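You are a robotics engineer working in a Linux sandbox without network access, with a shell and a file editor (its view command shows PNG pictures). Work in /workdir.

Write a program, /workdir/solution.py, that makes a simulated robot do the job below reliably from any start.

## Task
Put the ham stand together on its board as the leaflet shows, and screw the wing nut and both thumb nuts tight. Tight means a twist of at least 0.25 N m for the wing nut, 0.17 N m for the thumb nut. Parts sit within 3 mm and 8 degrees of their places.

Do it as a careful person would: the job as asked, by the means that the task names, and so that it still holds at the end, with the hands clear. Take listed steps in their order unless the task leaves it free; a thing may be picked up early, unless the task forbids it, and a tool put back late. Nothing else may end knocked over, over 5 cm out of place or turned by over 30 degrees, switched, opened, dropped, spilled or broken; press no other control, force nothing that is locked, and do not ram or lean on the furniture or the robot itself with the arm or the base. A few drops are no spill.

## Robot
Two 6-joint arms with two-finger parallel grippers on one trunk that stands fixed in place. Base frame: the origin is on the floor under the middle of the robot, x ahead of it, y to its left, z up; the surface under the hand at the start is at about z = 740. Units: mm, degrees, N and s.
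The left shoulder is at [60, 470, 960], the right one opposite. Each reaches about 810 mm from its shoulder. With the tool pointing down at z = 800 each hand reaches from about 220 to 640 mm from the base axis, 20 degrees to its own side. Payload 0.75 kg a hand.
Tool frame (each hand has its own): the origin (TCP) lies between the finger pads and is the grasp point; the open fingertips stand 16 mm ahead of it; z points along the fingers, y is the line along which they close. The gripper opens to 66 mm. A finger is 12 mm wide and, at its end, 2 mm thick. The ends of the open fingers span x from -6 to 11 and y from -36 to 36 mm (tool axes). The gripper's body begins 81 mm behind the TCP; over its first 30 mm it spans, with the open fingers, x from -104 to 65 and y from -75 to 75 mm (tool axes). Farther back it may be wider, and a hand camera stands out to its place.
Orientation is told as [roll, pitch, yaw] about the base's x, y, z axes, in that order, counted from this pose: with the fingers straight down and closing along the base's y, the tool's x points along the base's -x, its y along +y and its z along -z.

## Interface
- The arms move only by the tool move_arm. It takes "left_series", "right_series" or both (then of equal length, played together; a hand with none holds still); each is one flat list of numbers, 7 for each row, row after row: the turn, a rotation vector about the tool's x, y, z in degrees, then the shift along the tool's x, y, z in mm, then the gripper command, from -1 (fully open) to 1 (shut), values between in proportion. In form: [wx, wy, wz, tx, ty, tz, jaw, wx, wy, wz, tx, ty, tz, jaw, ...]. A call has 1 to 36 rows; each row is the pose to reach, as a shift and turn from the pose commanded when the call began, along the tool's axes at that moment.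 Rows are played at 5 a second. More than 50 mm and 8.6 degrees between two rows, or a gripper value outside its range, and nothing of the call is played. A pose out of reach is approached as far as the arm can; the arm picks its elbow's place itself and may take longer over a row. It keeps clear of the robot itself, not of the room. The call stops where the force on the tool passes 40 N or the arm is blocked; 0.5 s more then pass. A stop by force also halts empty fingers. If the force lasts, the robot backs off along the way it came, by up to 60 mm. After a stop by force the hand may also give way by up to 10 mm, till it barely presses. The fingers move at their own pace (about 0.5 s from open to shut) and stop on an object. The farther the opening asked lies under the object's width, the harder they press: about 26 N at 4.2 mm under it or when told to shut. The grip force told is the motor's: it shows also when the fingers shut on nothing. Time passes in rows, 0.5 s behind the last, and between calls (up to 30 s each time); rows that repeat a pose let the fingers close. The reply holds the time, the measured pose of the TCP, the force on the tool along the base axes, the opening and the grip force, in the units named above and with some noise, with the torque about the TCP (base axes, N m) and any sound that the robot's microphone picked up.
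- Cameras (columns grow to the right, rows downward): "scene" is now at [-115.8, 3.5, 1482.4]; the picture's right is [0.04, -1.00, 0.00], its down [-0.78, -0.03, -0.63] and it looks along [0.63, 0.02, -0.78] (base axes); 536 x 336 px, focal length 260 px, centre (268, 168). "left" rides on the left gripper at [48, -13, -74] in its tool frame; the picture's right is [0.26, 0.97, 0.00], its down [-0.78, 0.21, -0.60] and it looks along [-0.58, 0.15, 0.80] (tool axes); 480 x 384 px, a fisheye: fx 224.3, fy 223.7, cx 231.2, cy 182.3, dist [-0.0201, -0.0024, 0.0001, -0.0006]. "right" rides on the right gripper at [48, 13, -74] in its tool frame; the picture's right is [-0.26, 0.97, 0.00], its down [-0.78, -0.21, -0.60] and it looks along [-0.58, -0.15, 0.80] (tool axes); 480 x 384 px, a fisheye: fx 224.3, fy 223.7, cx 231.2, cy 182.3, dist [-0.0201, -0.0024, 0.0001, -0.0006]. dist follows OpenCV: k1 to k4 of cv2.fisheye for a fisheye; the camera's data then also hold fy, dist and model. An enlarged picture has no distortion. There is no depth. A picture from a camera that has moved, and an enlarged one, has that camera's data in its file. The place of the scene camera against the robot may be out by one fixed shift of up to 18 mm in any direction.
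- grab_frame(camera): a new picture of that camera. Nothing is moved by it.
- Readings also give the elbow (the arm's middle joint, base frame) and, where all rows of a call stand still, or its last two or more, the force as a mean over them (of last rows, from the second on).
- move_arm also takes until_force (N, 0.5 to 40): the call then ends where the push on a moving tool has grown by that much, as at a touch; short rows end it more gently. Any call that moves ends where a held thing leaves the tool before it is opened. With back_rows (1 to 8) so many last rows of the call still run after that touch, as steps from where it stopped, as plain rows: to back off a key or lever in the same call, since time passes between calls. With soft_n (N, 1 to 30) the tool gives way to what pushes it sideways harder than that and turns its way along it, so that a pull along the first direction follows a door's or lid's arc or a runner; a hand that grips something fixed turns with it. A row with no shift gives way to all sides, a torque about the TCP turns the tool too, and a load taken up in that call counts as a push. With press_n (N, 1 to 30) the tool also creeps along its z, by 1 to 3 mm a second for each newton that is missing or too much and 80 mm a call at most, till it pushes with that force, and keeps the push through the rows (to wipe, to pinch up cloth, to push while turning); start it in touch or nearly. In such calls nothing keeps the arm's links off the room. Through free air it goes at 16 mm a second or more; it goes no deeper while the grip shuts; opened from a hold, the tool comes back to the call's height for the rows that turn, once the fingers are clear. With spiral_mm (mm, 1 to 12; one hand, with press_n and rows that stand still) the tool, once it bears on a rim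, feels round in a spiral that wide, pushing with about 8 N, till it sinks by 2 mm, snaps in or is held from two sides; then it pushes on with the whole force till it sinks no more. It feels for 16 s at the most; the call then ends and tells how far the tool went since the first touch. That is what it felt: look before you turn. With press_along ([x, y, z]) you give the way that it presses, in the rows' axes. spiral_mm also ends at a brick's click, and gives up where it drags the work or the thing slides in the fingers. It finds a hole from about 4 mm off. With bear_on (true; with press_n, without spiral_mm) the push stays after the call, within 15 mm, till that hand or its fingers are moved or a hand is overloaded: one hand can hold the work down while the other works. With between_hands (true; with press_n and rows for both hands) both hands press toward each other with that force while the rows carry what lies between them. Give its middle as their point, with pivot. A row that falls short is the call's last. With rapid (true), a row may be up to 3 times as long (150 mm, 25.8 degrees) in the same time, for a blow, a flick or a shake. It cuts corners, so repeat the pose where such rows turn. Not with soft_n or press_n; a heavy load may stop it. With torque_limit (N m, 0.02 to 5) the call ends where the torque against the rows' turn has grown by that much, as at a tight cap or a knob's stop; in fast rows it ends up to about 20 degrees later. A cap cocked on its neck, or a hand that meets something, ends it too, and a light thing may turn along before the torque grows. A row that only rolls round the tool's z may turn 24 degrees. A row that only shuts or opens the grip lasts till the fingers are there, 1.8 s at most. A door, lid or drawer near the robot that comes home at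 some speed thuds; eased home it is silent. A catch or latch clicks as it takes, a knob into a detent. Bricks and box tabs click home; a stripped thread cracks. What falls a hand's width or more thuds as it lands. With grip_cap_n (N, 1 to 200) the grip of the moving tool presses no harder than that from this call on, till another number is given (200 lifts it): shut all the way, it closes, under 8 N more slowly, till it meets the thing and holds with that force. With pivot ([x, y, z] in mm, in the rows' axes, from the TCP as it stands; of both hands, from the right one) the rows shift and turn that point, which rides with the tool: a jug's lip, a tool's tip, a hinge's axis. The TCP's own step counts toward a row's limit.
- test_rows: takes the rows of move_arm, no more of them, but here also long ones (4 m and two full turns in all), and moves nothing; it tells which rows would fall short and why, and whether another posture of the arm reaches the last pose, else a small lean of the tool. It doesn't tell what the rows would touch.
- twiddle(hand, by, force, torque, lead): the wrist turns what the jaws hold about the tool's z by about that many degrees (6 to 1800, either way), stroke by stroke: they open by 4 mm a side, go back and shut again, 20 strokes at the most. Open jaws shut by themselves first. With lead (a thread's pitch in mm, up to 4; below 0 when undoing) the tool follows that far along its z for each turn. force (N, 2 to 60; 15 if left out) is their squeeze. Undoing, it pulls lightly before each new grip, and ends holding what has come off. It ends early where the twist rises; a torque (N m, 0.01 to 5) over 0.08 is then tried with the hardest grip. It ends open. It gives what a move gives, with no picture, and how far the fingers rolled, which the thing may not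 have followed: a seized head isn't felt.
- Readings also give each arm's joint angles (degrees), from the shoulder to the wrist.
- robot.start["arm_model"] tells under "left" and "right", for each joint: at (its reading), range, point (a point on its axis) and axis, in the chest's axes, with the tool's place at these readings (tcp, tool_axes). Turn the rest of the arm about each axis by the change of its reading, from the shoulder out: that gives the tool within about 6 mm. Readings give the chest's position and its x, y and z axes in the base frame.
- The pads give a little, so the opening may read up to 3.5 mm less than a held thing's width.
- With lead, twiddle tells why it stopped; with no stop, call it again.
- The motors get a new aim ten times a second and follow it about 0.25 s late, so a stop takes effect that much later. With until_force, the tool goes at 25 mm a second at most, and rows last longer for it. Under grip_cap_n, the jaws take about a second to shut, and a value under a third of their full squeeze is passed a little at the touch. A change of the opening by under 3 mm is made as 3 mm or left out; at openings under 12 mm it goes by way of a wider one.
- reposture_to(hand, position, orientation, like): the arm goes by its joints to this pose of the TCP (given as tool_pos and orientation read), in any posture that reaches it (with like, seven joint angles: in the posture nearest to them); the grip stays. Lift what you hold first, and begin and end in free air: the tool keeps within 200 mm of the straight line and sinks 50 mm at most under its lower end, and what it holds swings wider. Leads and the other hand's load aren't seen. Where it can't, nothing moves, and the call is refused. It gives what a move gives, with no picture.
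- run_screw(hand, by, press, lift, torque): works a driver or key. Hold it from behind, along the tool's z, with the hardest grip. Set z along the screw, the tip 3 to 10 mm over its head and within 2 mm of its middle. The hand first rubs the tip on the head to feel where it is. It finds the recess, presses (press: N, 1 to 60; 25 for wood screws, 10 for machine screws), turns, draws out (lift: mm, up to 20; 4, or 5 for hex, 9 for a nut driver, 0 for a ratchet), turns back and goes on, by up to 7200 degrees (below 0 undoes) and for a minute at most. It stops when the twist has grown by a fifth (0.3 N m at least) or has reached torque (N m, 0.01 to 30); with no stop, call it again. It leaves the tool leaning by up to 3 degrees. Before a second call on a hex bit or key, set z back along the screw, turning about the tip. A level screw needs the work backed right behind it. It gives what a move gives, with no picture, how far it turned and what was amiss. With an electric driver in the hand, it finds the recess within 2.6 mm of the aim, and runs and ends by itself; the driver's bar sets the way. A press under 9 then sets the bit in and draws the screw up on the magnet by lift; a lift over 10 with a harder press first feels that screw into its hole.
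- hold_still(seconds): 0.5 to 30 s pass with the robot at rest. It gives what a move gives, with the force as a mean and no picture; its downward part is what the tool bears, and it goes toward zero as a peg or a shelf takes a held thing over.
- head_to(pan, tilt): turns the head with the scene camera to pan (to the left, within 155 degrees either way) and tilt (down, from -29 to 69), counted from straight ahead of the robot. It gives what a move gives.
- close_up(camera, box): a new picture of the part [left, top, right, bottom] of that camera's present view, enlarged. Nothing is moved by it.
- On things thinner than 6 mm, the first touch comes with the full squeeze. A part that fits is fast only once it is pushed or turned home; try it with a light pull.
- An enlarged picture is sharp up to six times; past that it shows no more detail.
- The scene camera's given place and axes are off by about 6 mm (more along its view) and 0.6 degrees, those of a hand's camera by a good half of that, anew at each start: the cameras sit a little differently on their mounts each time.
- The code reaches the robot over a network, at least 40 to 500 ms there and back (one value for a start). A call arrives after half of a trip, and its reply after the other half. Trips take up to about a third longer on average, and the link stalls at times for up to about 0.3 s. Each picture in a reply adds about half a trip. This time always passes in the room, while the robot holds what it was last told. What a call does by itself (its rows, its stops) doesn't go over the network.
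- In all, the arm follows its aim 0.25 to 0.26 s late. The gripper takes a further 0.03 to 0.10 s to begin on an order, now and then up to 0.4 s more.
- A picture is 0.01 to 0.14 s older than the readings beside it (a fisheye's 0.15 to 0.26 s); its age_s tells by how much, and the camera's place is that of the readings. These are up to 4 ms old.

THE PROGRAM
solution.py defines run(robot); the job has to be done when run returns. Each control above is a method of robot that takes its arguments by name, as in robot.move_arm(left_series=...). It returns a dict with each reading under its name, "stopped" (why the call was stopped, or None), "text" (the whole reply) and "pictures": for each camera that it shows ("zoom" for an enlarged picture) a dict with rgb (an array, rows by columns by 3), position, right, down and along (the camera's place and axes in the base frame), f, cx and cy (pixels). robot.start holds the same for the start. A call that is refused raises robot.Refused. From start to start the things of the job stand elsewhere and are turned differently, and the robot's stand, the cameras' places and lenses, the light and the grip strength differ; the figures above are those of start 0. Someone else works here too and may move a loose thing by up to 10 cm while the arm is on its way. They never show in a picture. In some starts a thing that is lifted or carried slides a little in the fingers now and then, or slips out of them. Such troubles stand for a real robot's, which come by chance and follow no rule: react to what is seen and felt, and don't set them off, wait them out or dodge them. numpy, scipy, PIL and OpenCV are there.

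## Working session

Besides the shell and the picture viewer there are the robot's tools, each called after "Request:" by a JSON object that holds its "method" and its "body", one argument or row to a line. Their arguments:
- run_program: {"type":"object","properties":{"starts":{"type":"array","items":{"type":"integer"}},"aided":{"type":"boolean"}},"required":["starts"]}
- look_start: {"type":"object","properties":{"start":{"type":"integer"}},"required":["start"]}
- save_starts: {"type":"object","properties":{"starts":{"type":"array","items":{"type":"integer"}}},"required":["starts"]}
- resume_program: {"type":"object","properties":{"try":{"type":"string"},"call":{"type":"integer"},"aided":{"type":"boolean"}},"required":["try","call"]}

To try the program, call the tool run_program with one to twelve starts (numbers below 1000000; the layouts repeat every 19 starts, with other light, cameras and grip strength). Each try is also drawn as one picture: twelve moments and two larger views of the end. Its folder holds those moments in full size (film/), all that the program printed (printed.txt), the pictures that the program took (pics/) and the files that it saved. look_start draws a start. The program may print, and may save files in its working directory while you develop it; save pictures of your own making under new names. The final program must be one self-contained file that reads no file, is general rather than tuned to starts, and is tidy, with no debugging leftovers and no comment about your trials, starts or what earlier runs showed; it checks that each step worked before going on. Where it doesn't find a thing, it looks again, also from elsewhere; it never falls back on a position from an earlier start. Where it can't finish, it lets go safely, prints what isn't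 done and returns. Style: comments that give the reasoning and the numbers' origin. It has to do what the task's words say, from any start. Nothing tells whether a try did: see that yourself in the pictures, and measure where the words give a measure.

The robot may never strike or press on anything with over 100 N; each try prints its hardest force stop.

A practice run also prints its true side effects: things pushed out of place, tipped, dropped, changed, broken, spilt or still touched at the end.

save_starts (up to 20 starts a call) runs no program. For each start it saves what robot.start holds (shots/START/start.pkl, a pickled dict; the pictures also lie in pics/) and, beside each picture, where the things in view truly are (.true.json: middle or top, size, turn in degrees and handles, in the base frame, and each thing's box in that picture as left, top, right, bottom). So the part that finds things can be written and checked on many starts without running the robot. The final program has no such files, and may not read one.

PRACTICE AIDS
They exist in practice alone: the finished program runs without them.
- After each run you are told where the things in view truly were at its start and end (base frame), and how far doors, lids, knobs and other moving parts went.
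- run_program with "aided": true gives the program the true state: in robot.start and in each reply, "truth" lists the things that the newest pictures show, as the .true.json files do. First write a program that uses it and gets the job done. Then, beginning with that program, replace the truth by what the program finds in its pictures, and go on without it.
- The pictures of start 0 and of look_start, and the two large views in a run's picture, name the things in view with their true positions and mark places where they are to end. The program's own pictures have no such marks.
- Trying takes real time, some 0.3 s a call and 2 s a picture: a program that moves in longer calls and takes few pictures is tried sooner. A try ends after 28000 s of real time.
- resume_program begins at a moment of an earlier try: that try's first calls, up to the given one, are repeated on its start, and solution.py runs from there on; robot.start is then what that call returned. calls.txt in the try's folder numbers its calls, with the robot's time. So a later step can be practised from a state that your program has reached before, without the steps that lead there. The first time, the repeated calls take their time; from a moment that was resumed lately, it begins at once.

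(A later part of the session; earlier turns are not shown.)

```bash
cd /workdir/dev; cat f_plan.py g_layout.py h_eyes.py
```

```text
# ---------------------------------------------------------------------------
# Keeping clear: points on the arm against the solids of everything else
# ---------------------------------------------------------------------------
def points_on_box(xs, ys, zs, step):
    axes = [np.linspace(min(a), max(a), int(abs(a[1] - a[0]) / step) + 2) for a in (xs, ys, zs)]
    points = np.array(list(itertools.product(*axes)))
    return points[((points == points.min(0)) | (points == points.max(0))).any(1)]


@functools.lru_cache(maxsize=64)
def points_on_shape(shape, step):
    """Points along every line between two corners of each solid."""
    points = []
    for corners in shape.corners:
        for a, b in itertools.combinations(corners, 2):
            points += list(np.linspace(a, b, int(norm(a - b) / step) + 2))
    points = np.array(points)
    return points[np.unique((points / (0.7 * step)).round(), axis=0, return_index=True)[1]]


BODY_POINTS = np.vstack([points_on_box(*box, 18) for box in GRIPPER_BOXES])


def gripper_spheres(opening):
    """Centres in the tool's axes and radii. The body keeps 6 mm more room than the fingers."""
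    fingers = np.vstack([finger_corners(opening, side, (0, 4, 9, 15, 22, 30, 40, 50, 62, 75)) for side in (-1, 1)])
    fingers[:, 0] = np.clip(fingers[:, 0], -18, 18)
    fingers[:, 1] = np.clip(fingers[:, 1], -opening / 2 - 28, opening / 2 + 28)
    fingers = np.vstack([fingers, fingers * (0, 1, 1) + (PAD_X, 0, 0)])
    return np.vstack([fingers, BODY_POINTS]), np.r_[np.zeros(len(fingers)), np.full(len(BODY_POINTS), 6.0)]


def robot_body(shoulder):
    """The table, the robot's deck and the arm's own foot, measured in the scene picture."""
    s = Shape()
    s.box((-500, 1500), (-1500, 1500), (0, TABLE_Z))
    s.box((-500, 150), (-700, 700), (0, 835))
    s.post(*shoulder[:2], (835, 900), 100, slack=0)
    s.post(*shoulder[:2], (900, 1020), 65, slack=0)
    return Body(np.eye(4), s)


class Room:
    """What one arm, with this opening and this load, has to keep clear of."""

    def __init__(self, hand, bodies, opening, load=None):
        self.hand = hand
        self.points, self.radii = gripper_spheres(opening)
        if load is not None:
            self.points, self.radii = np.vstack([self.points, load]), np.r_[self.radii, np.zeros(len(load))]
        self.solids = []
        for body in [robot_body(hand.shoulder)] + list(bodies):
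            for planes, corners in zip(body.shape.solids, body.shape.corners):
                corners = carry(body.T, corners)
                self.solids.append((planes @ inv(body.T), corners.min(0), corners.max(0)))
        self.low, self.high = (np.array([s[k] for s in self.solids]) for k in (1, 2))

    def gaps(self, q, within=30.0):
        """The room left toward each solid that is near, at these true joint angles."""
        frames = chain(self.hand.shoulder, q)
        forearm = carry(frames[2], np.outer(np.arange(50, 301, 25), (1, 0, 0)))
        points = np.vstack([carry(frames[-1], self.points), forearm])
        radii = np.r_[self.radii, np.full(len(forearm), 40.0)]
        near = (self.low < points.max(0) + 40 + within).all(1) & (self.high > points.min(0) - 40 - within).all(1)
        gaps = [within]
        for k in np.flatnonzero(near):
            planes, low, high = self.solids[k]
            outside = norm(np.maximum(0, np.maximum(low - points, points - high))) - radii
            some = outside < within
            if some.any():
                by_planes = (points[some] @ planes[:, :3].T + planes[:, 3]).max(1) - radii[some]
                gaps.append(np.where(outside[some] + radii[some] > 0, np.maximum(by_planes, outside[some]), by_planes).min())
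        return np.array(gaps)

    def crowding(self, T, rise):
        """The cost of coming down to a tool pose from rise mm above it; infinite on a touch."""
        cost = 0.0
        for lift in np.linspace(0, rise, int(rise / 35) + 2):
            gaps = self.gaps(joint_angles(self.hand.shoulder, shifted(T, UP * lift)), within=15.0)
            if gaps.min() < 0.7:
                return np.inf
            cost = max(cost, (6 / (gaps + 1) - 6 / 16).sum())
        return cost

    def route(self, start, goal, margin=18.0):
        """Joint angles from start to goal by way of raised and drawn-in poses, or None."""
        shoulder, nodes = self.hand.shoulder, [start, goal]
        for q in (start, goal):
            T = chain(shoulder, q)[-1]
            inward = (shoulder - T[:3, 3]) * (1, 1, 0)
            for share, z in itertools.product((0, 0.07, 0.2, 0.45), (T[2, 3] + 30, T[2, 3] + 80, 980, 1060, 1140)):
                if z > T[2, 3] - 40:
                    nodes.append(joint_angles(shoulder, shifted(T, inward * share + UP * (z - T[2, 3]))))
            nodes += [joint_angles(shoulder, T @ pose(UP * -back)) for back in (40, 80)]
        nodes = nodes[:2] + [q for q in nodes[2:] if joint_margin(q) > 0 and self.gaps(q).min() > margin]
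        at_ends = [self.gaps(q).min() for q in (start, goal)]
        cost = norm((np.array(nodes)[:, None] - nodes) * (3, 3, 2, 1, 1, 0.5)) + 0.15
        cost[1], cost[:, 0] = np.inf, np.inf
        clear = set()

        def is_clear(a, b):
            path = joint_line(nodes[a], nodes[b], 1.6)
            for k in sorted(range(len(path)), key=lambda k: k % 4):
                # Next to a tight end the way need be no wider than it is there.
                needed = min(margin, *(room - 1 + abs(path[k] - q).max() / DEG for room, q in zip(at_ends, (start, goal))))
                if self.gaps(path[k], margin + 1).min() < needed:
                    return False
            return True

        while True:
            total, before = dijkstra(np.where(np.isinf(cost), 0, cost), indices=0, return_predecessors=True)
            if np.isinf(total[1]):
                return None
            way = [1]
            while way[0]:
                way.insert(0, before[way[0]])
            for edge in zip(way, way[1:]):
                if edge not in clear and not is_clear(*edge):
                    cost[edge] = np.inf
                    break
                clear.add(edge)
            else:
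                return [nodes[k] for k in way]


# ---------------------------------------------------------------------------
# Grips. The jaws always close level; the tool may lean about that line.
# ---------------------------------------------------------------------------
HOVER = 12.0            # a part is aimed from so far above what it is to meet
LOOK_HEIGHT = 30.0      # the hand looks at a thing from so far above the end of its way


class Grip:
    def __init__(self, point, closing, width, lean, beyond, top, cost=0.0, pad_x=PAD_X):
        """The pads meet the part at point, with the fingertips so far beyond it.
        There the part reaches up to top."""
        R = rot(UP * (closing - 90) * DEG) @ DOWN @ rot((0, lean * DEG, 0))
        self.contact = np.array([pad_x, 0, FINGERTIP - beyond])
        self.pose = pose(np.array(point) - R @ self.contact, R)
        self.width, self.lean = width, lean
        self.opening = min(FULL_OPENING, max(width + 14, 30))
        self.rise = top + 8 - carry(self.pose, UP * FINGERTIP)[2]   # lifts the fingers clear of the part
        # A positive lean puts the hand's camera on top, where it sees what lies below.
        self.cost = cost + abs(lean) / (25 if lean > 0 else 12)

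    def dearer(self, by, opening=None):
        twin = copy.copy(self)
        twin.cost, twin.opening = self.cost + by, opening or self.opening
        return twin


def grips(points, closings, width, leans, beyond, top, **more):
    found = [Grip(p, c, width, lean, beyond, top, **more) for p in points for c in closings for lean in leans]
    return found + [g.dearer(1.0, width + 8) for g in found if width + 8 < g.opening]     # for tight places


ALONG, ACROSS, ALL_ROUND = (0, 180), (90, 270), range(0, 360, 15)
SLIGHT, STEEP = (0, 12, -12, 24, -24, 36), (0, 15, 30, 45, 55, 65, 75, -20, -40)
GRIPS = {
    CRADLE: grips([(0, 21, 16), (0, -21, 16)], ALONG, 44, SLIGHT, 8, 34)
    + grips([(31, 0, 7), (-31, 0, 7)], ACROSS, 24, SLIGHT, 4, 20, cost=1.0),
    DISH: grips([(0, 0, 19)], ALL_ROUND, 58, SLIGHT, 9, 20),
    UPRIGHT: grips([(0, 0, 122)], ACROSS, 40, STEEP, 14, 152) + grips([(0, 0, 122)], ALONG, 50, STEEP, 14, 152, cost=0.5),
    ARM: grips([(0, 0, 11)], ACROSS, 40, SLIGHT, 8, 20),
    WING_NUT: grips([(0, 0, 7)], ACROSS, 17, SLIGHT, 4.5, 20, pad_x=0.0)
    + grips([(0, 0, 13)], ALONG, 41, SLIGHT, 7, 20, cost=1.0),
    YOKE: grips([(0, 36, 64), (0, -36, 64)], (70, 90, 110, 250, 270, 290), 11, STEEP, 10, 104)
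    + grips([(0, 0, 23)], ALONG, 15, [0], 3, 30),
    BAR: grips([(0, 0, 7)], ACROSS, 20, SLIGHT, 4.5, 12)
    + grips([(-18, 0, 7), (18, 0, 7)], ACROSS, 20, SLIGHT, 4.5, 12, cost=1.5),
    THUMB_NUT: grips([(0, 0, 7)], ALL_ROUND, 24, SLIGHT, 4.5, 12, pad_x=0.0),
}
# The board is drawn along by the foot of its rod and by a pin.
ROD_GRIPS = [g for z in (70, 90) for g in grips([(ROD_X, 0, z)], ALL_ROUND, 8, (55, -45, -55), 17, z + 8, cost=z / 20 - 3.5)]
PIN_GRIPS = grips([(PINS_X - 35, 0, 39), (PINS_X + 35, 0, 39)], ALL_ROUND, 8, (0, 15, 30), 5.5, 46)


def turned_variants(kind, T):
    """All poses in which the part looks as it does at T."""
    period = kind.period or 30 * DEG
    return [T @ flat(yaw=k * period) for k in range(round(2 * np.pi / period))]


def strain(hand, T, rise):
    """The cost of the postures at a tool pose and rise mm above it; infinite out of reach."""
    margin = min(joint_margin(joint_angles(hand.shoulder, shifted(T, UP * lift))) for lift in (0, rise))
    return np.inf if margin < 0 else max(0.0, 1 - margin / (20 * DEG)) * 2


class Transfer:
    """A hand and a grip that take a thing from one pose to another."""

    def __init__(self, cost, hand, grip, target):
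        self.cost, self.hand, self.grip, self.target = cost, hand, grip, target
        self.to_seat = False


def plan_transfer(hands, shape, choices, source, targets, lift, bodies):
    """The cheapest Transfer to one of the targets, coming down from lift mm above; or None."""
    options = []
    for hand in hands:
        if max(norm(T[:3, 3] - hand.shoulder) for T in (source, targets[0])) > 950:
            continue
        for grip in choices:
            first = grip.cost + strain(hand, source @ grip.pose, grip.rise + LOOK_HEIGHT)
            if first < np.inf:
                options += [Transfer(first + strain(hand, T @ grip.pose, max(lift, grip.rise)), hand, grip, T)
                            for T in targets]
    best, rooms, at_source = None, {}, {}

    def crowding(option, T, rise):
        hand, grip = option.hand, option.grip
        key = hand, grip.opening, id(T)
        if key not in rooms:
            rooms[key] = Room(hand, bodies + [Body(T, shape)], grip.opening)
        return rooms[key].crowding(T @ grip.pose, rise)

    for option in sorted(options, key=lambda o: o.cost):
        limit = best.cost if best else np.inf
        if option.cost + 1.0 >= limit:      # the ground under the fingertips alone costs that much
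            break
        key = option.hand, option.grip
        if key not in at_source:
            at_source[key] = crowding(option, source, option.grip.rise + LOOK_HEIGHT)
        option.cost += at_source[key]
        if option.cost < limit:
            option.cost += crowding(option, option.target, option.grip.rise)
            best = option if option.cost < limit else best
    return best


def vantage(room, point, distance, bearing=0.0):
    """A tool pose from which the hand's camera sees a point from above and from about
    this distance; bearing turns the line of sight from the arm's own direction."""
    hand, options = room.hand, []
    ahead = np.arctan2(*(point - hand.shoulder)[1::-1])
    for turn, lean, stretch in itertools.product((0, -25, 25), (0, 15, 30, 45), (1, 1.3, 1.7, 2.2)):
        R = rot(UP * (ahead + (bearing + turn) * DEG)) @ DOWN @ rot((0, -lean * DEG, 0))
        # The point shows above the fingers in the picture, where they hide nothing.
        T = pose(point - R @ (hand.mount[:3, 3] + stretch * distance * np.array([-0.2, 0, 0.98])), R)
        options.append((strain(hand, T, 0) + abs(turn) / 25 + lean / 30 + 3 * (stretch - 1), T))
    for cost, T in sorted(options, key=lambda o: o[0]):
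        if cost < np.inf and room.gaps(joint_angles(hand.shoulder, T), 46).min() > 45:
            return T
    return None


# ---------------------------------------------------------------------------
# Who takes what where. The thumb nuts are turned with an upright tool 260 mm over
# the table, which a hand can do only within about 510 mm of its shoulder. So the
# board is first drawn near one hand, and parts that it couldn't reach later are
# passed over to its side.
# ---------------------------------------------------------------------------
AWKWARD = 7.0       # a Transfer that costs more has little room or reach to spare
Thread = collections.namedtuple("Thread", "pitch torque opening")
# M8 and M6. The torques are the task's and half as much again; the jaws open wide enough to pass the nut.
THREADS = {WING_NUT: Thread(1.25, 0.38, 52), THUMB_NUT: Thread(1.0, 0.26, 38)}


class Seat:
    """A part's place on the finished stand, in the board's axes. It goes onto base,
    whose pins or rim it meets entry mm above that place."""

    def __init__(self, base, x, y, z, yaw, entry):
        self.base, self.T, self.entry = base, flat(x, y, BOARD_TOP + z, yaw * DEG), entry


class Layout:
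    def __init__(self, table, hands):
        self.table, self.hands = table, hands
        t = table
        self.seats = {      # in the leaflet's order
            t.cradle: Seat(t.board, PINS_X, 0, 0, 0, 15.7),
            t.dish: Seat(t.board, RING_X, 0, 0, 0, 6.5),
            t.upright: Seat(t.board, ROD_X, 0, 0, 0, 178),
            t.arm: Seat(t.board, ROD_X + 15, 0, 140, 0, 38),
            t.wing_nut: Seat(t.board, ROD_X, 0, 160, 0, 18),
            t.yoke: Seat(t.arm, SOCKET_X, 0, 142, 0, 18),
            t.bar: Seat(t.yoke, SOCKET_X, 0, 222, 90, 24),
            t.nuts[0]: Seat(t.yoke, SOCKET_X, 36, 234, 0, 12),
            t.nuts[1]: Seat(t.yoke, SOCKET_X, -36, 234, 0, 12),
        }
        self.movable = [t.bar, t.wing_nut, *t.nuts]
        self.way = []       # the poses that the board is still to go through

    def seat_pose(self, thing, planned=False):
        """The place of a part: by the plan, or taken from what it goes onto as that really stands."""
        base = self.table.board if planned else self.seats[thing].base
        on_base = inv(self.seats[base].T) if base in self.seats else np.eye(4)
        return base.T @ on_base @ self.seats[thing].T

    def bodies(self, *without):
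        return [t for t in self.table.known if t not in without] + self.table.clutter

    def nearest_hand(self, T):
        return min(self.hands, key=lambda h: norm(h.shoulder - T[:3, 3]))

    def plan_step(self, thing, source):
        """The Transfer of a part to its seat, in the room as it will be at its turn."""
        order = list(self.seats)
        earlier = order[:order.index(thing)]
        bodies = self.bodies(thing, *earlier) + [Body(self.seat_pose(t, planned=True), t.shape) for t in earlier]
        choices = [g for g in GRIPS[thing.kind] if g.lean == 0 or thing.kind not in THREADS]
        targets = turned_variants(thing.kind, self.seat_pose(thing, planned=True))
        return plan_transfer(self.hands, thing.shape, choices, source, targets, self.seats[thing].entry + HOVER, bodies)

    def is_swept(self, thing, T):
        """Whether the board, on its way, would come too close to a thing at T."""
        points = carry(T, points_on_shape(thing.shape, 15))
        poses = self.board_sweep(self.way)
        gaps = [self.table.board.shape.distance(carry(inv(B), points)).min() for B in poses]
        return min(gaps) < min(gaps[0] - 2, 20)

    def is_free(self, thing, T):
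        """Whether a thing at T leaves room for the fingers, and for the parts that are still to come."""
        t, points = self.table, carry(T, points_on_shape(thing.shape, 15))
        on_board = T[2, 3] > TABLE_Z + BOARD_TOP / 2
        bodies = self.bodies(thing, *t.trays, t.board if on_board else None)
        bodies += [Body(t.board.T @ seat.T, part.shape) for part, seat in self.seats.items()]
        return (not (on_board and self.way) and not self.is_swept(thing, T)
                and all(b.shape.distance(carry(inv(b.T), points)).min() > 25 for b in bodies))

    def spots(self, thing, hands):
        """Free poses for a thing that these hands reach, the handiest first, no two close together."""
        places = self.table.free_places(min(thing.kind.radius, 40) + 8)
        reach = np.array([norm((places - hand.shoulder)[:, :2]) for hand in hands])
        cost = (np.maximum(0, abs(reach - 390) - 70) ** 2).sum(0) / 100 + 0.1 * norm(places - thing.T[:3, 3])
        tried, ahead = [], yaw_of(self.table.board.T)
        for k in np.argsort(cost):
            if len(tried) < 10 and reach[:, k].max() < 680 and all(norm(places[k] - other) > 35 for other in tried):
                for yaw in (ahead + np.pi / 2, ahead) if thing.kind.period else (0,):
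                    T = flat(*places[k], yaw)
                    if self.table.is_level(carry(T, np.vstack(thing.shape.corners))) and self.is_free(thing, T):
                        tried.append(places[k])
                        yield T

    def plan_move(self, thing, spots):
        """A cheap Transfer of a thing to one of the first spots that a hand can take it to."""
        plans = (plan_transfer(self.hands, thing.shape, GRIPS[thing.kind], thing.T, turned_variants(thing.kind, T),
                               HOVER, self.bodies(thing)) for T in spots)
        return min(itertools.islice(filter(None, plans), 3), key=lambda p: p.cost, default=None)

    def plan_hop(self, thing):
        """The next Transfer on a part's way to a place from which it can go to its seat."""
        def is_handy(T):
            step = self.plan_step(thing, T)
            return step is not None and step.cost < AWKWARD

        giver, taker = self.nearest_hand(thing.T), self.nearest_hand(self.seat_pose(thing, planned=True))
        for hands in ([taker], [giver, taker]):
            if norm((thing.T[:3, 3] - hands[0].shoulder)[:2]) < 700:
                transfer = self.plan_move(thing, filter(is_handy, self.spots(thing, hands)))
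                if transfer:
                    return transfer
        if norm((thing.T[:3, 3] - taker.shoulder)[:2]) > 640:     # half way, for the other hand to take over
            return self.plan_move(thing, self.spots(thing, [giver, taker]))
        return None

    def board_sweep(self, way):
        poses = [self.table.board.T]
        for goal in way:
            poses += [between(poses[-1], goal, share) for share in (0.2, 0.4, 0.6, 0.8, 1.0)]
        return poses

    def board_cost(self, x, y, yaw):
        """How awkward the rest of the job is with the board at these poses (arrays)."""
        def at(bx, by):
            return np.stack([x + bx * np.cos(yaw) - by * np.sin(yaw), y + bx * np.sin(yaw) + by * np.cos(yaw)], -1)

        def beyond(value, limit, scale):
            return (np.maximum(0, value - limit) / scale) ** 2

        t = self.table
        studs = np.min([np.maximum(*(norm(at(SOCKET_X, k) - h.shoulder[:2]) for k in (-36, 36))) for h in self.hands], 0)
        yoke = norm(at(SOCKET_X, 0) - self.nearest_hand(t.yoke.T).shoulder[:2])
        rod = norm(at(ROD_X, 0) - self.nearest_hand(t.upright.T).shoulder[:2])
        front = np.min([at(a, b)[..., 0] for a in (-220, 220) for b in (-75, 75)], 0)
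        return (beyond(studs, 480, 12) + beyond(yoke, 640, 35) + beyond(rod, 680, 35)
                + beyond(-front, -t.edge - 8, 12) + beyond(-front, -205, 12))

    def plan_board(self, fixed=None):
        """Choose where the board goes, and a way there past all but the small parts that can be moved."""
        board = self.table.board
        self.movable = [t for t in self.movable if t is not fixed]
        now = np.array([*board.T[:2, 3], yaw_of(board.T)])
        steps = np.mgrid[-300:41:8, -160:161:8, -40:41:4].reshape(3, -1).T * (1, 1, DEG)
        cost = self.board_cost(*(now + steps).T) + norm(steps * (1, 1, 300)) / 150
        self.way = []
        if self.board_cost(*now) < 2:
            return
        points = np.vstack([carry(b.T, points_on_shape(b.shape, 12)) for b in self.bodies(board, *self.movable)])
        points = points[points[:, 2] < TABLE_Z + 30]

        def room(T):
            return (abs(carry(inv(T), points)[:, :2]) - (220, 75)).max(1).min()

        needed = min(8.0, room(board.T) - 1)
        for step in steps[np.argsort(cost)]:
            goal = flat(*now[:2] + step[:2], TABLE_Z, now[2] + step[2])
            if room(goal) > 10:
                for turned in (None, 1, 0):     # straight there, or first toward the robot
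                    way = [goal] if turned is None else [flat(goal[0, 3], now[1], TABLE_Z, now[2] + turned * step[2]), goal]
                    if all(room(T) > needed for T in self.board_sweep(way)):
                        self.way = way
                        return

    def plan_drag(self):
        """The two hands' Transfers for the next leg of the board's way, or None.
        A pin creeps along the pads under a steady pull, so the jaws close along its way."""
        board, goal = self.table.board, self.way[0]
        rod_hand, pair = self.nearest_hand(board.T @ flat(ROD_X)), []
        for hand in self.hands:
            x, choices = (ROD_X, ROD_GRIPS) if hand is rod_hand else (PINS_X, PIN_GRIPS)
            way = carry(inv(board.T) @ goal, (x, 0, 0)) - (x, 0, 0)
            choices = [g.dearer(12 * (1 - abs(g.pose[:3, 1] @ way) / norm(way))) for g in choices]
            pair.append(plan_transfer([hand], board.shape, choices, board.T, [goal], 0, self.bodies(board)))
        return pair if all(pair) else None


# ---------------------------------------------------------------------------
# Looking: enlarged pictures of just what matters, fitted into the belief
# ---------------------------------------------------------------------------
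class Eyes:
    """Takes the pictures. Like a Hand it has a side, a camera and a lens: the scene camera's."""
    side = "scene"

    def __init__(self, robot, table, hands):
        self.robot, self.table, self.hands, self.belief = robot, table, hands, table.belief
        robot.head_to(pan=0, tilt=52)
        picture = robot.grab_frame(camera="scene")["pictures"]["scene"]
        self.camera = Frame(self.belief, camera_pose(picture), spread(12, 12, 0.6, 0.6))
        self.lens = View(picture, self.camera)

    def enlarge(self, source, low, high):
        box = np.r_[np.maximum(np.floor(low), 0), np.minimum(np.ceil(high), source.lens.size)]
        picture = self.robot.close_up(camera=source.side, box=[int(x) for x in box])["pictures"]["zoom"]
        if source is not self:      # the picture tells the newest reading of the arm
            source.take_reading(camera_pose(picture) @ inv(source.mount))
        return picture

    def survey(self):
        """The whole table, stitched from six enlarged pictures."""
        whole = self.robot.grab_frame(camera="scene")["pictures"]["scene"]
        grid = table_grid(20).reshape(-1, 3)
        uv = np.clip(self.lens.project(np.vstack([grid, grid[grid[:, 0] < 580] + 170 * UP])), 0, self.lens.size)
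        us, vs = (np.linspace(uv[:, k].min(), uv[:, k].max(), n + 1) for k, n in ((0, 3), (1, 2)))
        tiles = [self.enlarge(self, (us[i] - 2, vs[j] - 2), (us[i + 1] + 2, vs[j + 1] + 2))
                 for i in range(3) for j in range(2)]
        return View(stitch(whole, tiles), self.camera)

    def zoom(self, source, points, margin):
        """A view of these points with so many mm about them, or None if they are out of sight."""
        lens = source.lens
        uv = lens.project(np.reshape(points, (-1, 1, 3)) + margin * np.vstack([np.eye(3), -np.eye(3)])).reshape(-1, 2)
        if lens.contains(uv).mean() < 0.2:
            return None
        uv = np.clip(uv, 0, lens.size)
        shape = lens.size if source is self else np.full(2, lens.size.min())
        size = shape * np.clip((np.ptp(uv, axis=0) / shape).max(), 1 / 6, 1)    # sharp up to six times
        low = np.clip((uv.min(0) + uv.max(0) - size) / 2, 0, lens.size - size)
        return View(self.enlarge(source, low, low + size), source.camera)

    def blockers(self):
        return self.table.known + [body for hand in self.hands for body in hand.bodies()]

    def see(self, view, things, least=0.55, blockers=None):
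        """Learn from a view if it shows the things where the belief allows them to be."""
        if view is None:
            return False
        before = self.belief.save()
        was = [t.T for t in things]  # DEV
        sightings = fit_edges(self.belief, [view], things, blockers or self.blockers())
        counts = [len(s.points) for s in sightings]
        support = np.average([s.support for s in sightings], weights=counts) if sum(counts) >= 15 else 0.0
        record(self, view, things, sightings, support, was, before)  # DEV
        if support < least:
            self.belief.restore(before)
        return support >= least

    def insist(self, view, things, allow):
        """See the things, after allow(far) has let them move: a little, then if need be far."""
        for far in (False, True):
            before = self.belief.save()
            allow(far)
            if self.see(view, things):
                return True
            self.belief.restore(before)
        return False

    def outline(self, thing):
        return carry(thing.T, np.vstack(thing.shape.corners))

    def look_at(self, source, thing):
        """Whether a loose thing is still about where it was; if so, its pose is sharpened."""
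        margin = 8 + 3 * thing.doubt(source.camera, thing.middle)
        turn = bool(thing.kind.period)
        moves = spread(0.3, 0.05, 0.05, 0.5 * turn), spread(4, 1, 2, 10 * turn)
        return self.insist(self.zoom(source, self.outline(thing), margin), [thing], lambda far: thing.loosen(moves[far]))

    def learn_mount(self, hand):
        """Find where the hand's camera sits against the fingers, from a narrow and a wide opening."""
        for opening in (60, 20, 60):
            hand.grip(opening)
            hand.fingers.shape, hand.fingers.name = fingertips_shape(hand.width), "fingers"
            points = carry(hand.T, np.vstack(hand.fingers.shape.corners))
            view = self.zoom(hand, points, 2 + 3 * hand.fingers.doubt(hand.camera, hand.T[:3, 3]))
            self.see(view, [hand.fingers], 0.7, [hand.fingers])
        return hand.fingers.doubt(hand.camera, hand.T[:3, 3]) < 0.7
```

```bash
cd /workdir/dev; cat i_job.py z_dev.py script.py x1.py
```

```text
# ---------------------------------------------------------------------------
# The job
# ---------------------------------------------------------------------------
WRIST_SWING = 120   # degrees either way; beyond, the gripper's bracket comes under the forearm


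class Job:
    def __init__(self, robot):
        self.robot, self.belief = robot, Belief()
        self.hands = [Hand(robot, self.belief, side) for side in ("left", "right")]
        self.table = Table(self.belief)
        self.layout = Layout(self.table, self.hands)
        self.eyes = Eyes(robot, self.table, self.hands)
        self.stand = [self.table.board]     # the board and what is on it so far
        self.slack = None                   # a nut that is on its thread but not yet tight
        self.hops = collections.Counter()   # how often each part has been moved about
        self.ready = set()                  # parts that can go to their seats from where they lie

    # --- Getting about ---
    def other(self, hand):
        return self.hands[hand is self.hands[0]]

    def room(self, hand):
        load = carry(hand.held.value, points_on_shape(hand.held.shape, 12)) if hand.held else None
        bodies = self.layout.bodies(hand.held) + self.other(hand).bodies()
        return Room(hand, bodies, max(hand.width, hand.opening), load)

    def travel(self, hand, goal):
        target = joint_angles(hand.shoulder, goal)
        for lift in (0, 45):    # out of a tight place the way may lead straight up
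            if lift:
                hand.lift(lift)
            room = self.room(hand)
            way = room.route(hand.true_q, target) or room.route(hand.true_q, target, 6.0)
            if way:
                note("travel", hand.side, goal[:3, 3].round(), "via", len(way) - 2, level=2)  # DEV
                return hand.follow(way)
        raise Trouble(f"the {hand.side} hand finds no free way")

    def park(self, hand):
        """Out of the other hand's way and of the scene camera's view."""
        goal = pose((250, 560 * hand.sign, 1100), DOWN)
        if gap(hand.T, goal)[0] > 50:
            self.travel(hand, goal)

    # --- Finding ---
    def get_bearings(self):
        table = self.table
        unknown = Shape()
        unknown.box((150, 900), (-700, 700), (TABLE_Z, TABLE_Z + ROD_TOP + 10))     # all that the table may hold
        table.clutter = [Body(np.eye(4), unknown)]
        view, tints = self.take_stock()
        for hand in self.hands:
            self.introduce(hand)
        table.map_ground(view, tints)
        note("ground", table.edge, "board", table.board.T[:3, 3].round(1), yaw_of(table.board.T) / DEG)  # DEV

    def take_stock(self):
        """With the hands out of the way, check every loose thing and find those that have moved."""
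        table = self.table
        for hand in self.hands:
            self.park(hand)
        view = self.eyes.survey()
        tints = table.tints(view)
        loose = [t for t in table.things if t.parent is None]
        for thing in loose:
            if thing.found and not self.eyes.look_at(self.eyes, thing):
                thing.found = False
                self.ready.clear()
        for thing in loose:
            if not thing.found:
                table.find(view, thing, tints)
                note("found", thing.name, thing.found, thing.T[:3, 3].round(), level=2)  # DEV
        table.map_ground(view, tints)
        return view, tints

    def introduce(self, hand):
        """Let a hand learn its camera's mount and, from the board, its joints' errors."""
        board = self.table.board
        ends = [carry(board.T, (x, 0, BOARD_TOP)) for x in (-110, 90)]
        point = min(ends, key=lambda p: norm(p - hand.shoulder))
        for bearing in (-35, 35):
            goal = vantage(self.room(hand), point, 240, bearing)
            if goal is not None:
                self.travel(hand, goal)
                self.eyes.see(self.eyes.zoom(hand, point, 170), [board])
                if hand.fingers.doubt(hand.camera, hand.T[:3, 3]) > 0.7:
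                    self.eyes.learn_mount(hand)
        self.park(hand)

    # --- Taking and setting down ---
    def close_in(self, hand, thing, grip, look):
        """Bring the open fingers about a thing, guided by look(), and shut them."""
        hand.arrive(shifted(thing.T @ grip.pose, UP * grip.rise), 10, tolerance=2.5, tries=2)
        for attempt in range(4):
            if not look():
                raise Trouble(f"the {thing.name} is out of sight")
            if hand.miss(thing.T @ grip.pose) < 1.3:
                break
            hand.arrive(thing.T @ grip.pose, grip.rise, tolerance=0.9, tries=3)
        note("grasp", thing.name, "miss", carry(inv(hand.T) @ thing.T @ grip.pose, grip.contact) - grip.contact, gap(hand.T, thing.T @ grip.pose)[1], level=2)  # DEV
        hand.grip(0)
        note("width", hand.width, "of", grip.width, level=2)  # DEV
        if not -5 < hand.width - grip.width < 2.5:
            raise Trouble(f"the grip on the {thing.name} failed")

    def fetch(self, thing, transfer):
        """Take up a thing with the hand and the grip of this Transfer."""
        hand, grip = transfer.hand, transfer.grip
        note("fetch", thing.name, hand.side, "lean", grip.lean, "w", grip.width, "cost", round(transfer.cost, 1), thing.T[:3, 3].round(), "to", transfer.target[:3, 3].round())  # DEV
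        self.park(self.other(hand))
        hand.opening, hand.transfer = grip.opening, transfer
        self.travel(hand, shifted(thing.T @ grip.pose, UP * (grip.rise + LOOK_HEIGHT)))
        if not self.eyes.look_at(hand, thing):
            raise Trouble(f"the {thing.name} is out of sight")
        self.close_in(hand, thing, grip, lambda: self.eyes.look_at(hand, thing))
        # The jaws centre the thing and square it up; along the pads it stays where it was.
        contact = pose(grip.contact)
        off = inv(hand.T @ contact) @ thing.T @ grip.pose @ contact
        off = pose(off[:3, 3] * (1, 0, 1), rot(rotvec(off) * (0, 1, 0)))
        thing.put(contact @ off @ inv(grip.pose @ contact), np.zeros(6), hand)
        thing.loosen(np.r_[1.0, 0.4, 1.0, np.radians([1.2, 1.5, 1.2])], contact)
        hand.held = thing
        self.ready.discard(thing)
        hand.lift(35)
        self.check_load(hand)

    def check_load(self, hand, view=None):
        """See how the held thing lies; it can slide along the pads and turn between them."""
        thing, contact = hand.held, pose(hand.transfer.grip.contact)
        moves = np.array([(0.5, 0.03, 0.5, 0.1, 0.8, 0.2), (4, 0.3, 4, 3, 7, 3)]) * np.repeat((1, DEG), 3)
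        view = view or self.eyes.zoom(hand, self.eyes.outline(thing), 10)
        if not self.eyes.insist(view, [thing], lambda far: thing.loosen(moves[int(far)], contact)):
            raise Trouble(f"the {thing.name} isn't in the hand as it should be")
        note("in hand", carry(hand.held.value, (0, 0, 0)).round(1), round(hand.width, 1), level=3)  # DEV

    def let_go(self, hand, parent=None):
        hand.relax()    # or the push would drive the fingertips into the ground
        thing, hand.held = hand.held, None
        thing.ride(parent)
        thing.loosen(spread(1.0, 1.0, 1.0, 1.5 * bool(thing.kind.period)))
        hand.grip(hand.transfer.grip.opening)
        hand.lift(hand.transfer.grip.rise + 15)

    def set_down(self, hand):
        thing, target = hand.held, hand.transfer.target

        def tool_at(height):
            return shifted(target, UP * height) @ inv(thing.value)

        self.travel(hand, tool_at(35))
        self.check_load(hand)
        hand.arrive(tool_at(10), 12, tolerance=3, tries=2)
        self.touch_down(hand, thing.T[2, 3] - target[2, 3])
        self.let_go(hand)
        rest = thing.T
        thing.put(flat(*rest[:2, 3], target[2, 3], yaw_of(rest)), np.zeros(6))
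        thing.loosen(spread(6, 0.4, 0.2, 4 * bool(thing.kind.period)))
        if not self.eyes.look_at(hand, thing):
            raise Trouble(f"the {thing.name} isn't where it was put")

    def touch_down(self, hand, height):
        """Lower the hand by about height, until it trails its aim by 3.5 mm: a push of some 5 N."""
        start, aimed = hand.T[2, 3], 0.0
        for step in [height + 3.0] + [3.0] * 6:
            hand.sink(step, 4.0)
            aimed += step
            note("touch", aimed, start - hand.T[2, 3], level=2)  # DEV
            if aimed - (start - hand.T[2, 3]) > 3.5:
                return
        raise Trouble("nothing met the hand on its way down")

    def drag_board(self):
        board, layout = self.table.board, self.layout
        pair = layout.plan_drag()
        if pair is None:
            raise Trouble("the board can't be taken")
        note("drag", [(t.grip.lean, round(float(t.cost), 1)) for t in pair], layout.way[0][:3, 3].round(), yaw_of(layout.way[0]) / DEG)  # DEV
        for transfer in pair:
            hand, grip = transfer.hand, transfer.grip
            hand.opening = grip.opening
            self.travel(hand, shifted(board.T @ grip.pose, UP * (grip.rise + LOOK_HEIGHT)))
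            self.look_at_stand(hand, carry(board.T @ grip.pose, grip.contact), 120)
            self.close_in(hand, board, grip, lambda: self.look_at_stand(hand, carry(board.T @ grip.pose, grip.contact), 70))
        holds = {hand: inv(board.T) @ hand.T for hand in self.hands}
        poses = [between(board.T, layout.way[0], share) for share in np.linspace(0, 1, 17)[1:]]
        try:
            play_together({hand: hand.aims_along([hand.joints_for(T @ hold) for T in poses])
                           for hand, hold in holds.items()}, 16.0)
            layout.way.pop(0)
        except Stopped:
            pass    # a pin got away: what is left of this leg is done with a new grip
        # The board now lies where the two grips have got to.
        was, now = (np.array([T[:3, 3] for T in ends]) for ends in (holds.values(), [h.T for h in self.hands]))
        turn = flat(yaw=np.arctan2(*(now[1] - now[0])[1::-1]) - np.arctan2(*(was[1] - was[0])[1::-1]))
        board.value = shifted(turn, np.r_[(now - carry(turn, was)).mean(0)[:2], TABLE_Z])
        board.loosen(spread(7, 0.2, 0.05, 2))
        for transfer in pair:
            hand = transfer.hand
            hand.glide(hand.T)      # ease the pull off before letting go
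            hand.grip(transfer.grip.opening)
        for transfer in pair:
            transfer.hand.lift(35)
            self.look_at_stand(transfer.hand, carry(board.T @ transfer.grip.pose, transfer.grip.contact), 120)
        self.look_at_stand(self.eyes, board.T[:3, 3], 230)
        note("dragged", board.T[:3, 3], yaw_of(board.T) / DEG)  # DEV

    # --- Putting parts on the stand ---
    def look_at_stand(self, source, point, radius):
        return self.see_stand(self.eyes.zoom(source, point, radius))

    def see_stand(self, view, *more):
        """The board slides under a light touch, with all that is on it; the yoke rocks in its socket."""
        def allow(far):
            self.table.board.loosen(spread(5, 0.2, 0.05, 2) if far else spread(0.2, 0.02, 0.01, 0.05))
            for thing in self.stand[1:]:
                play = spread(0.8, 0.1, 1.5 * (thing.kind is YOKE), 2 * bool(thing.kind.period))
                thing.loosen(play if far else play / 6)

        return self.eyes.insist(view, self.stand + list(more), allow)

    def watch(self, hand):
        """See the held part against its seat, from the hand and from the head."""
        thing = hand.held
        entry = self.layout.seats[thing].entry
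        points = np.vstack([self.eyes.outline(thing), carry(self.layout.seat_pose(thing), np.outer([entry, min(0, entry - 50)], UP))])
        view = self.eyes.zoom(hand, points, 35)
        self.check_load(hand, view)
        if not any([self.see_stand(view), self.see_stand(self.eyes.zoom(self.eyes, points, 20), thing)]):
            raise Trouble("the stand is out of sight")

    def height(self, thing):
        """How far a part is over its place."""
        return (inv(self.layout.seat_pose(thing)) @ thing.T)[2, 3]

    def tool_for(self, thing, height):
        return self.layout.seat_pose(thing) @ pose(UP * height) @ inv(thing.value)

    def line_up(self, hand):
        """Bring the held part to rest 3 mm over its pins, true to well under their taper."""
        thing = hand.held
        seat = self.layout.seats[thing]
        for attempt in range(7):
            self.watch(hand)
            miss = hand.miss(self.tool_for(thing, seat.entry + 3))
            note("line up", thing.name, (inv(self.layout.seat_pose(thing)) @ thing.T)[:3, 3] - UP * seat.entry, "miss", round(miss, 2), "doubt", thing.doubt(seat.base, thing.T[:3, 3]), level=2)  # DEV
            if miss < 0.7 + 0.1 * attempt:
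                return
            hand.arrive(self.tool_for(thing, seat.entry + 3), HOVER - 3, tolerance=0.5)

    def bring(self, hand):
        """Carry the held part over its seat."""
        thing = hand.held
        seat = self.layout.seats[thing]
        if thing.kind in THREADS:       # wound back, for a whole first stroke
            seat.T = seat.T @ flat(yaw=joint_angles(hand.shoulder, self.tool_for(thing, seat.entry))[5] + WRIST_SWING * DEG)
        if thing.kind in (ARM, BAR):    # these hide their seats from the hand's camera: look from beside first
            self.travel(hand, self.tool_for(thing, seat.entry + HOVER + 10) @ pose((0, -60 * hand.sign, 0)))
            self.watch(hand)
        self.travel(hand, self.tool_for(thing, seat.entry + HOVER))

    def slide_on(self, hand):
        thing = hand.held
        seat = self.layout.seats[thing]
        for _ in range(4):
            self.line_up(hand)
            hand.sink(self.height(thing) - seat.entry + 8, 3.0)
            note("entered", thing.name, (inv(self.layout.seat_pose(thing)) @ thing.T)[:3, 3], "of", seat.entry, level=2)  # DEV
            if self.height(thing) < seat.entry - 3.5:
                break
            hand.lift(HOVER)
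        else:
            raise Trouble(f"the {thing.name} doesn't go on")
        if self.height(thing) > 22:
            hand.glide(self.tool_for(thing, 16), 8.0)
            note("lowered", thing.name, (inv(self.layout.seat_pose(thing)) @ thing.T)[:3, 3], level=2)  # DEV
            self.watch(hand)
            hand.anchor()
            hand.glide(self.tool_for(thing, 6), 4.0)
        self.touch_down(hand, max(0.0, self.height(thing)))
        self.watch(hand)
        off = inv(self.layout.seat_pose(thing)) @ thing.T  # DEV
        note("down", thing.name, off[:3, 3].round(2), (rotvec(off) / DEG).round(2), level=2)  # DEV

    def fit(self, hand):
        thing = hand.held
        self.bring(hand)
        self.slide_on(hand)
        if thing.kind in THREADS:       # half a turn under the push takes the thread
            hand.roll(180, torque_limit=0.15)
            self.slack = thing
        self.let_go(hand, self.layout.seats[thing].base)
        self.stand.append(thing)
        self.see_stand(self.eyes.zoom(hand, self.eyes.outline(thing), 35))
        self.see_stand(self.eyes.zoom(self.eyes, self.eyes.outline(thing), 35))
        off = inv(self.table.board.T @ self.layout.seats[thing].T) @ thing.T  # DEV
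        note("fitted", thing.name, off[:3, 3].round(2), (rotvec(off) / DEG).round(2))  # DEV

    # --- Screwing the nuts down ---
    def turning_pose(self, hand, nut):
        """The tool on the nut's axis and wound back, the fingertips 4.5 mm over the nut's seat.
        From there the pads reach the nut all the way down. The wings lie between the fingers."""
        seat = self.layout.seat_pose(nut)
        T = seat @ flat(z=4.5 + FINGERTIP, yaw=yaw_of(inv(seat) @ nut.T)) @ pose(R=DOWN)
        wound = joint_angles(hand.shoulder, T)[5] + WRIST_SWING * DEG
        return T @ flat(yaw=-wound + (wound % nut.kind.period if nut.kind.period else 0))

    def wind_back(self, hand, nut):
        """Open the jaws, turn them back, and bring them true to the nut as it is seen."""
        hand.grip(THREADS[nut.kind].opening)
        hand.roll((hand.joints_for(self.turning_pose(hand, nut))[5] - hand.q[5]) / DEG)
        if not self.look_at_stand(hand, nut.middle, 55):
            raise Trouble(f"the {nut.name} is out of sight")
        goal = self.turning_pose(hand, nut)
        note("wound", (inv(self.layout.seat_pose(nut)) @ nut.T)[:3, 3], "hand", hand.T[:3, 3] - goal[:3, 3], gap(hand.T, goal)[1], level=2)  # DEV
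        if gap(hand.T, goal)[1] > 6:
            hand.roll((hand.joints_for(goal)[5] - hand.q[5]) / DEG)
        if gap(hand.T, goal)[0] > 2.5:
            hand.arrive(goal, 6, tolerance=1.2)
            hand.relax()
        else:   # the rolling shakes the joints loose, so they follow even a small change of aim
            hand.play([shifted(hand.aim, 0.6 * (goal[:3, 3] - hand.T[:3, 3]))])

    def stroke(self, hand, nut, pace, torque):
        """Turn the nut until the wrist is at its end or the twist has grown by torque; True on the latter."""
        hand.grip(0)
        start = hand.q[5]
        reply = hand.roll(min(WRIST_SWING - start / DEG, 30 * pace), pace, torque_limit=torque)
        turned = hand.q[5] - start
        nut.value = nut.value @ flat(z=-THREADS[nut.kind].pitch * turned / (2 * np.pi), yaw=-turned)
        nut.loosen(spread(0.2, 0.4, 0.2, 12 * bool(nut.kind.period)))
        if reply["stopped"]:
            hand.relax()
        return "torque" in (reply["stopped"] or "")

    def tighten(self, nut):
        hand, thread = self.layout.nearest_hand(nut.T), THREADS[nut.kind]
        hand.opening = thread.opening
        self.travel(hand, shifted(self.turning_pose(hand, nut), UP * 35))
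        self.look_at_stand(hand, nut.middle, 55)
        hand.arrive(self.turning_pose(hand, nut), 30, tolerance=1.2)
        hand.relax()
        snug = False
        for _ in range(30):
            self.wind_back(hand, nut)
            if snug and self.height(nut) < 2:
                if self.stroke(hand, nut, 3.0, thread.torque):
                    break
            else:
                snug = self.stroke(hand, nut, 23.0, 0.12)
        else:
            raise Trouble(f"the {nut.name} doesn't get tight")
        self.slack = None
        hand.grip(thread.opening)
        hand.lift(45)

    # --- The order of work ---
    def advance(self):
        """Do the next thing that is to be done."""
        table, layout = self.table, self.layout
        for hand in self.hands:
            if hand.held:
                return self.fit(hand) if hand.transfer.to_seat else self.set_down(hand)
        if self.slack:
            return self.tighten(self.slack)
        waiting = [t for t in layout.seats if t not in self.stand]
        if layout.way:
            for thing in waiting:
                if layout.is_swept(thing, thing.T):
                    transfer = layout.plan_move(thing, layout.spots(thing, [layout.nearest_hand(thing.T)]))
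                    return self.fetch(thing, transfer) if transfer else layout.plan_board(fixed=thing)
            return self.drag_board()
        # Once the yoke is up, no arm can reach across the stand: the last parts are passed over before.
        for thing in waiting if waiting[0] is table.yoke else waiting[:1]:
            if thing not in self.ready:
                step = layout.plan_step(thing, thing.T)
                if (step is None or step.cost > AWKWARD + 3) and self.hops[thing] < 5:
                    transfer = layout.plan_hop(thing)
                    if transfer and (step is None or transfer.cost < step.cost - 2):
                        self.hops[thing] += 1
                        return self.fetch(thing, transfer)
                self.ready.add(thing)
        thing = waiting[0]
        transfer = layout.plan_step(thing, thing.T)
        if transfer is None:
            self.ready.clear()
            raise Trouble(f"no hand can take the {thing.name} to its place")
        transfer.to_seat = True
        self.fetch(thing, transfer)
        thing.turn(-yaw_of(inv(layout.seat_pose(thing, planned=True)) @ transfer.target))

    def recover(self):
        for hand in self.hands:
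            if hand.held:
                try:
                    self.check_load(hand)
                except Trouble:
                    hand.held.put(hand.held.T, np.zeros(6))
                    hand.held.found, hand.held = False, None
            if not hand.held:
                hand.grip(max(hand.opening, hand.width + 14))
            if hand.T[2, 3] < 1080:
                hand.lift(45)
        self.take_stock()


def run(robot):
    pass


# ======================= development harness (not in the final program) =======================
import pickle, time, traceback, glob, os, types
np.set_printoptions(precision=2, suppress=True, linewidth=200)
STATE = types.SimpleNamespace(calls=0, time=0.0, n=0, t0=time.time(), robot=None, reply=None, base=0)


def note(*args, level=1):
    text = " ".join(f"{a:.2f}" if isinstance(a, (float, np.floating)) else str(a) for a in args)
    with open("log.txt", "a") as f:
        f.write(f"{STATE.calls:4d} {STATE.time:6.1f} {time.time() - STATE.t0:5.0f} {'  ' * level}{text}\n")
    if level == 0:
        print(text)


def record(eyes, view, things, sightings, support, was, before):
    STATE.n += 1
    source = next((h.side for h in eyes.hands if h.camera is view.camera), "scene")
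    im = np.clip(view.rgb, 0, 255).astype(np.uint8)[..., ::-1].copy()
    im = cv2.resize(im, None, fx=1.5, fy=1.5, interpolation=cv2.INTER_CUBIC)
    for s in sightings:
        s.linearise()
        for (u, v), k in zip(s.uv, s.matched):
            cv2.circle(im, (int(((u + .5) * 1.5 - .5) * 16), int(((v + .5) * 1.5 - .5) * 16)), 16, (255, 255, 0) if k > .5 else (255, 0, 255), -1, cv2.LINE_AA, 4)
    cv2.putText(im, f"{STATE.n} {source} {things[0].name} {support:.2f}", (5, 20), 0, .7, (255, 255, 255), 2)
    cv2.imwrite(f"v{STATE.n:03d}.jpg", im, [cv2.IMWRITE_JPEG_QUALITY, 85])
    after = eyes.belief.save()
    rel = lambda: [inv(view.camera.T) @ t.T for t in things]
    b = rel(); eyes.belief.restore(before); a = rel(); eyes.belief.restore(after)
    note(f"v{STATE.n}", source, f"{support:.2f}", " ".join(f"{s.thing.name}:{len(s.points)}:{s.support:.2f}" for s in sightings),
         "moved", np.array(gap(a[0], b[0])), level=3)


class Logged:
    def __init__(self, robot):
        self._robot, self.start, self.Refused = robot, robot.start, robot.Refused

    def __getattr__(self, name):
        def call(**kw):
            r = getattr(self._robot, name)(**kw)
            STATE.calls += 1
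            if "time" in r:
                STATE.time, STATE.reply = r["time"], r
            if r.get("truth"):
                STATE.truth = r["truth"]
            if r.get("stopped"):
                note("STOPPED", name, r["stopped"])
            return r
        return call


def _globals():
    g = {}
    for k, v in globals().items():
        if isinstance(v, (type, Kind)) and not k.startswith("_") and (isinstance(v, Kind) or v.__module__ == Job.__module__):
            g[k] = v
            if isinstance(v, Kind):
                g[k + ".shape"] = v.shape
    return g


def checkpoint(name, obj):
    ids = {id(v): k for k, v in _globals().items()}

    class P(pickle.Pickler):
        def persistent_id(self, o):
            return "robot" if isinstance(o, Logged) else ids.get(id(o))

        def reducer_override(self, o):
            if type(o).__name__ in ids.values() and not isinstance(o, type):
                d = dict(o.__dict__)
                if isinstance(o, View):
                    d["responses"], d["rgb"] = {}, None
                return object.__new__, (type(o),), d
            return NotImplemented
    with open(f"ck_{name}.pkl", "wb") as f:
        P(f).dump((STATE.calls, obj))
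    note("checkpoint", name, STATE.calls)


def restore(path, robot):
    g = _globals()

    class U(pickle.Unpickler):
        def persistent_load(self, k):
            return robot if k == "robot" else g[k]
    STATE.calls, obj = U(open(path, "rb")).load()
    return obj


def truth(job):
    """True poses of the parts in the board's axes (aided runs)."""
    r = job.robot.grab_frame(camera="scene")
    ts = r.get("truth") or []
    b = next((t for t in ts if "board" in t["name"]), None)
    if b:
        B = flat(*b["centre"][:2], TABLE_Z, b["yaw"] * DEG)
        note("TRUTH board", b["centre"], b["yaw"])
        for t in ts:
            p = carry(inv(B), t["centre"])
            if t is not b and abs(p[1]) < 75 and abs(p[0]) < 220:
                note("TRUTH", t["name"], p.round(1), round(wrap(t.get("yaw", 0) - b["yaw"], 180), 1), {k: v for k, v in t.items() if k not in ("name", "centre", "yaw", "box", "size", "top")})


_run = run


def run(robot):
    robot = STATE.robot = Logged(robot)
    try:
        script(robot)
    except Exception:
        note(traceback.format_exc()); print(' | '.join(l.strip() for l in traceback.format_exc().splitlines() if 'File' in l or ':' in l)[-400:])
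    note("end", STATE.calls, "calls", STATE.time, "s", round(time.time() - STATE.t0), "real", level=0)




def go(job, until):
    troubles = 0
    while not until():
        n = len(job.stand), job.slack
        try:
            job.advance()
        except Trouble as e:
            note("TROUBLE", e, level=0); troubles += 1
            if troubles > 4: raise
            job.recover()
        if (len(job.stand), job.slack) != n:
            truth(job); checkpoint(f"s{len(job.stand)}{'a' if job.slack else ''}", job)


def finished(job):
    return lambda: len(job.stand) == 10 and not job.slack


def resumed(robot, name):
    """The checkpoint of that name whose readings match the robot's."""
    best = None
    for path in glob.glob(f"/workdir/runs/{name}"):
        job = restore(path, robot)
        d = sum(norm(h.reading[:3, 3] - robot.start[h.side + "_tool_pos"]) for h in job.hands)
        if best is None or d < best[0]: best = d, path
    note("resumed", best)
    return restore(best[1], robot)


def script(robot):
    job = Job(robot); t = job.table
    job.get_bearings(); checkpoint("bearings", job)
    job.layout.plan_board()
    go(job, finished(job))


def script(robot):
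    job = resumed(robot, "018_start*/ck_wing.pkl"); job.slack = None
    go(job, finished(job))
```

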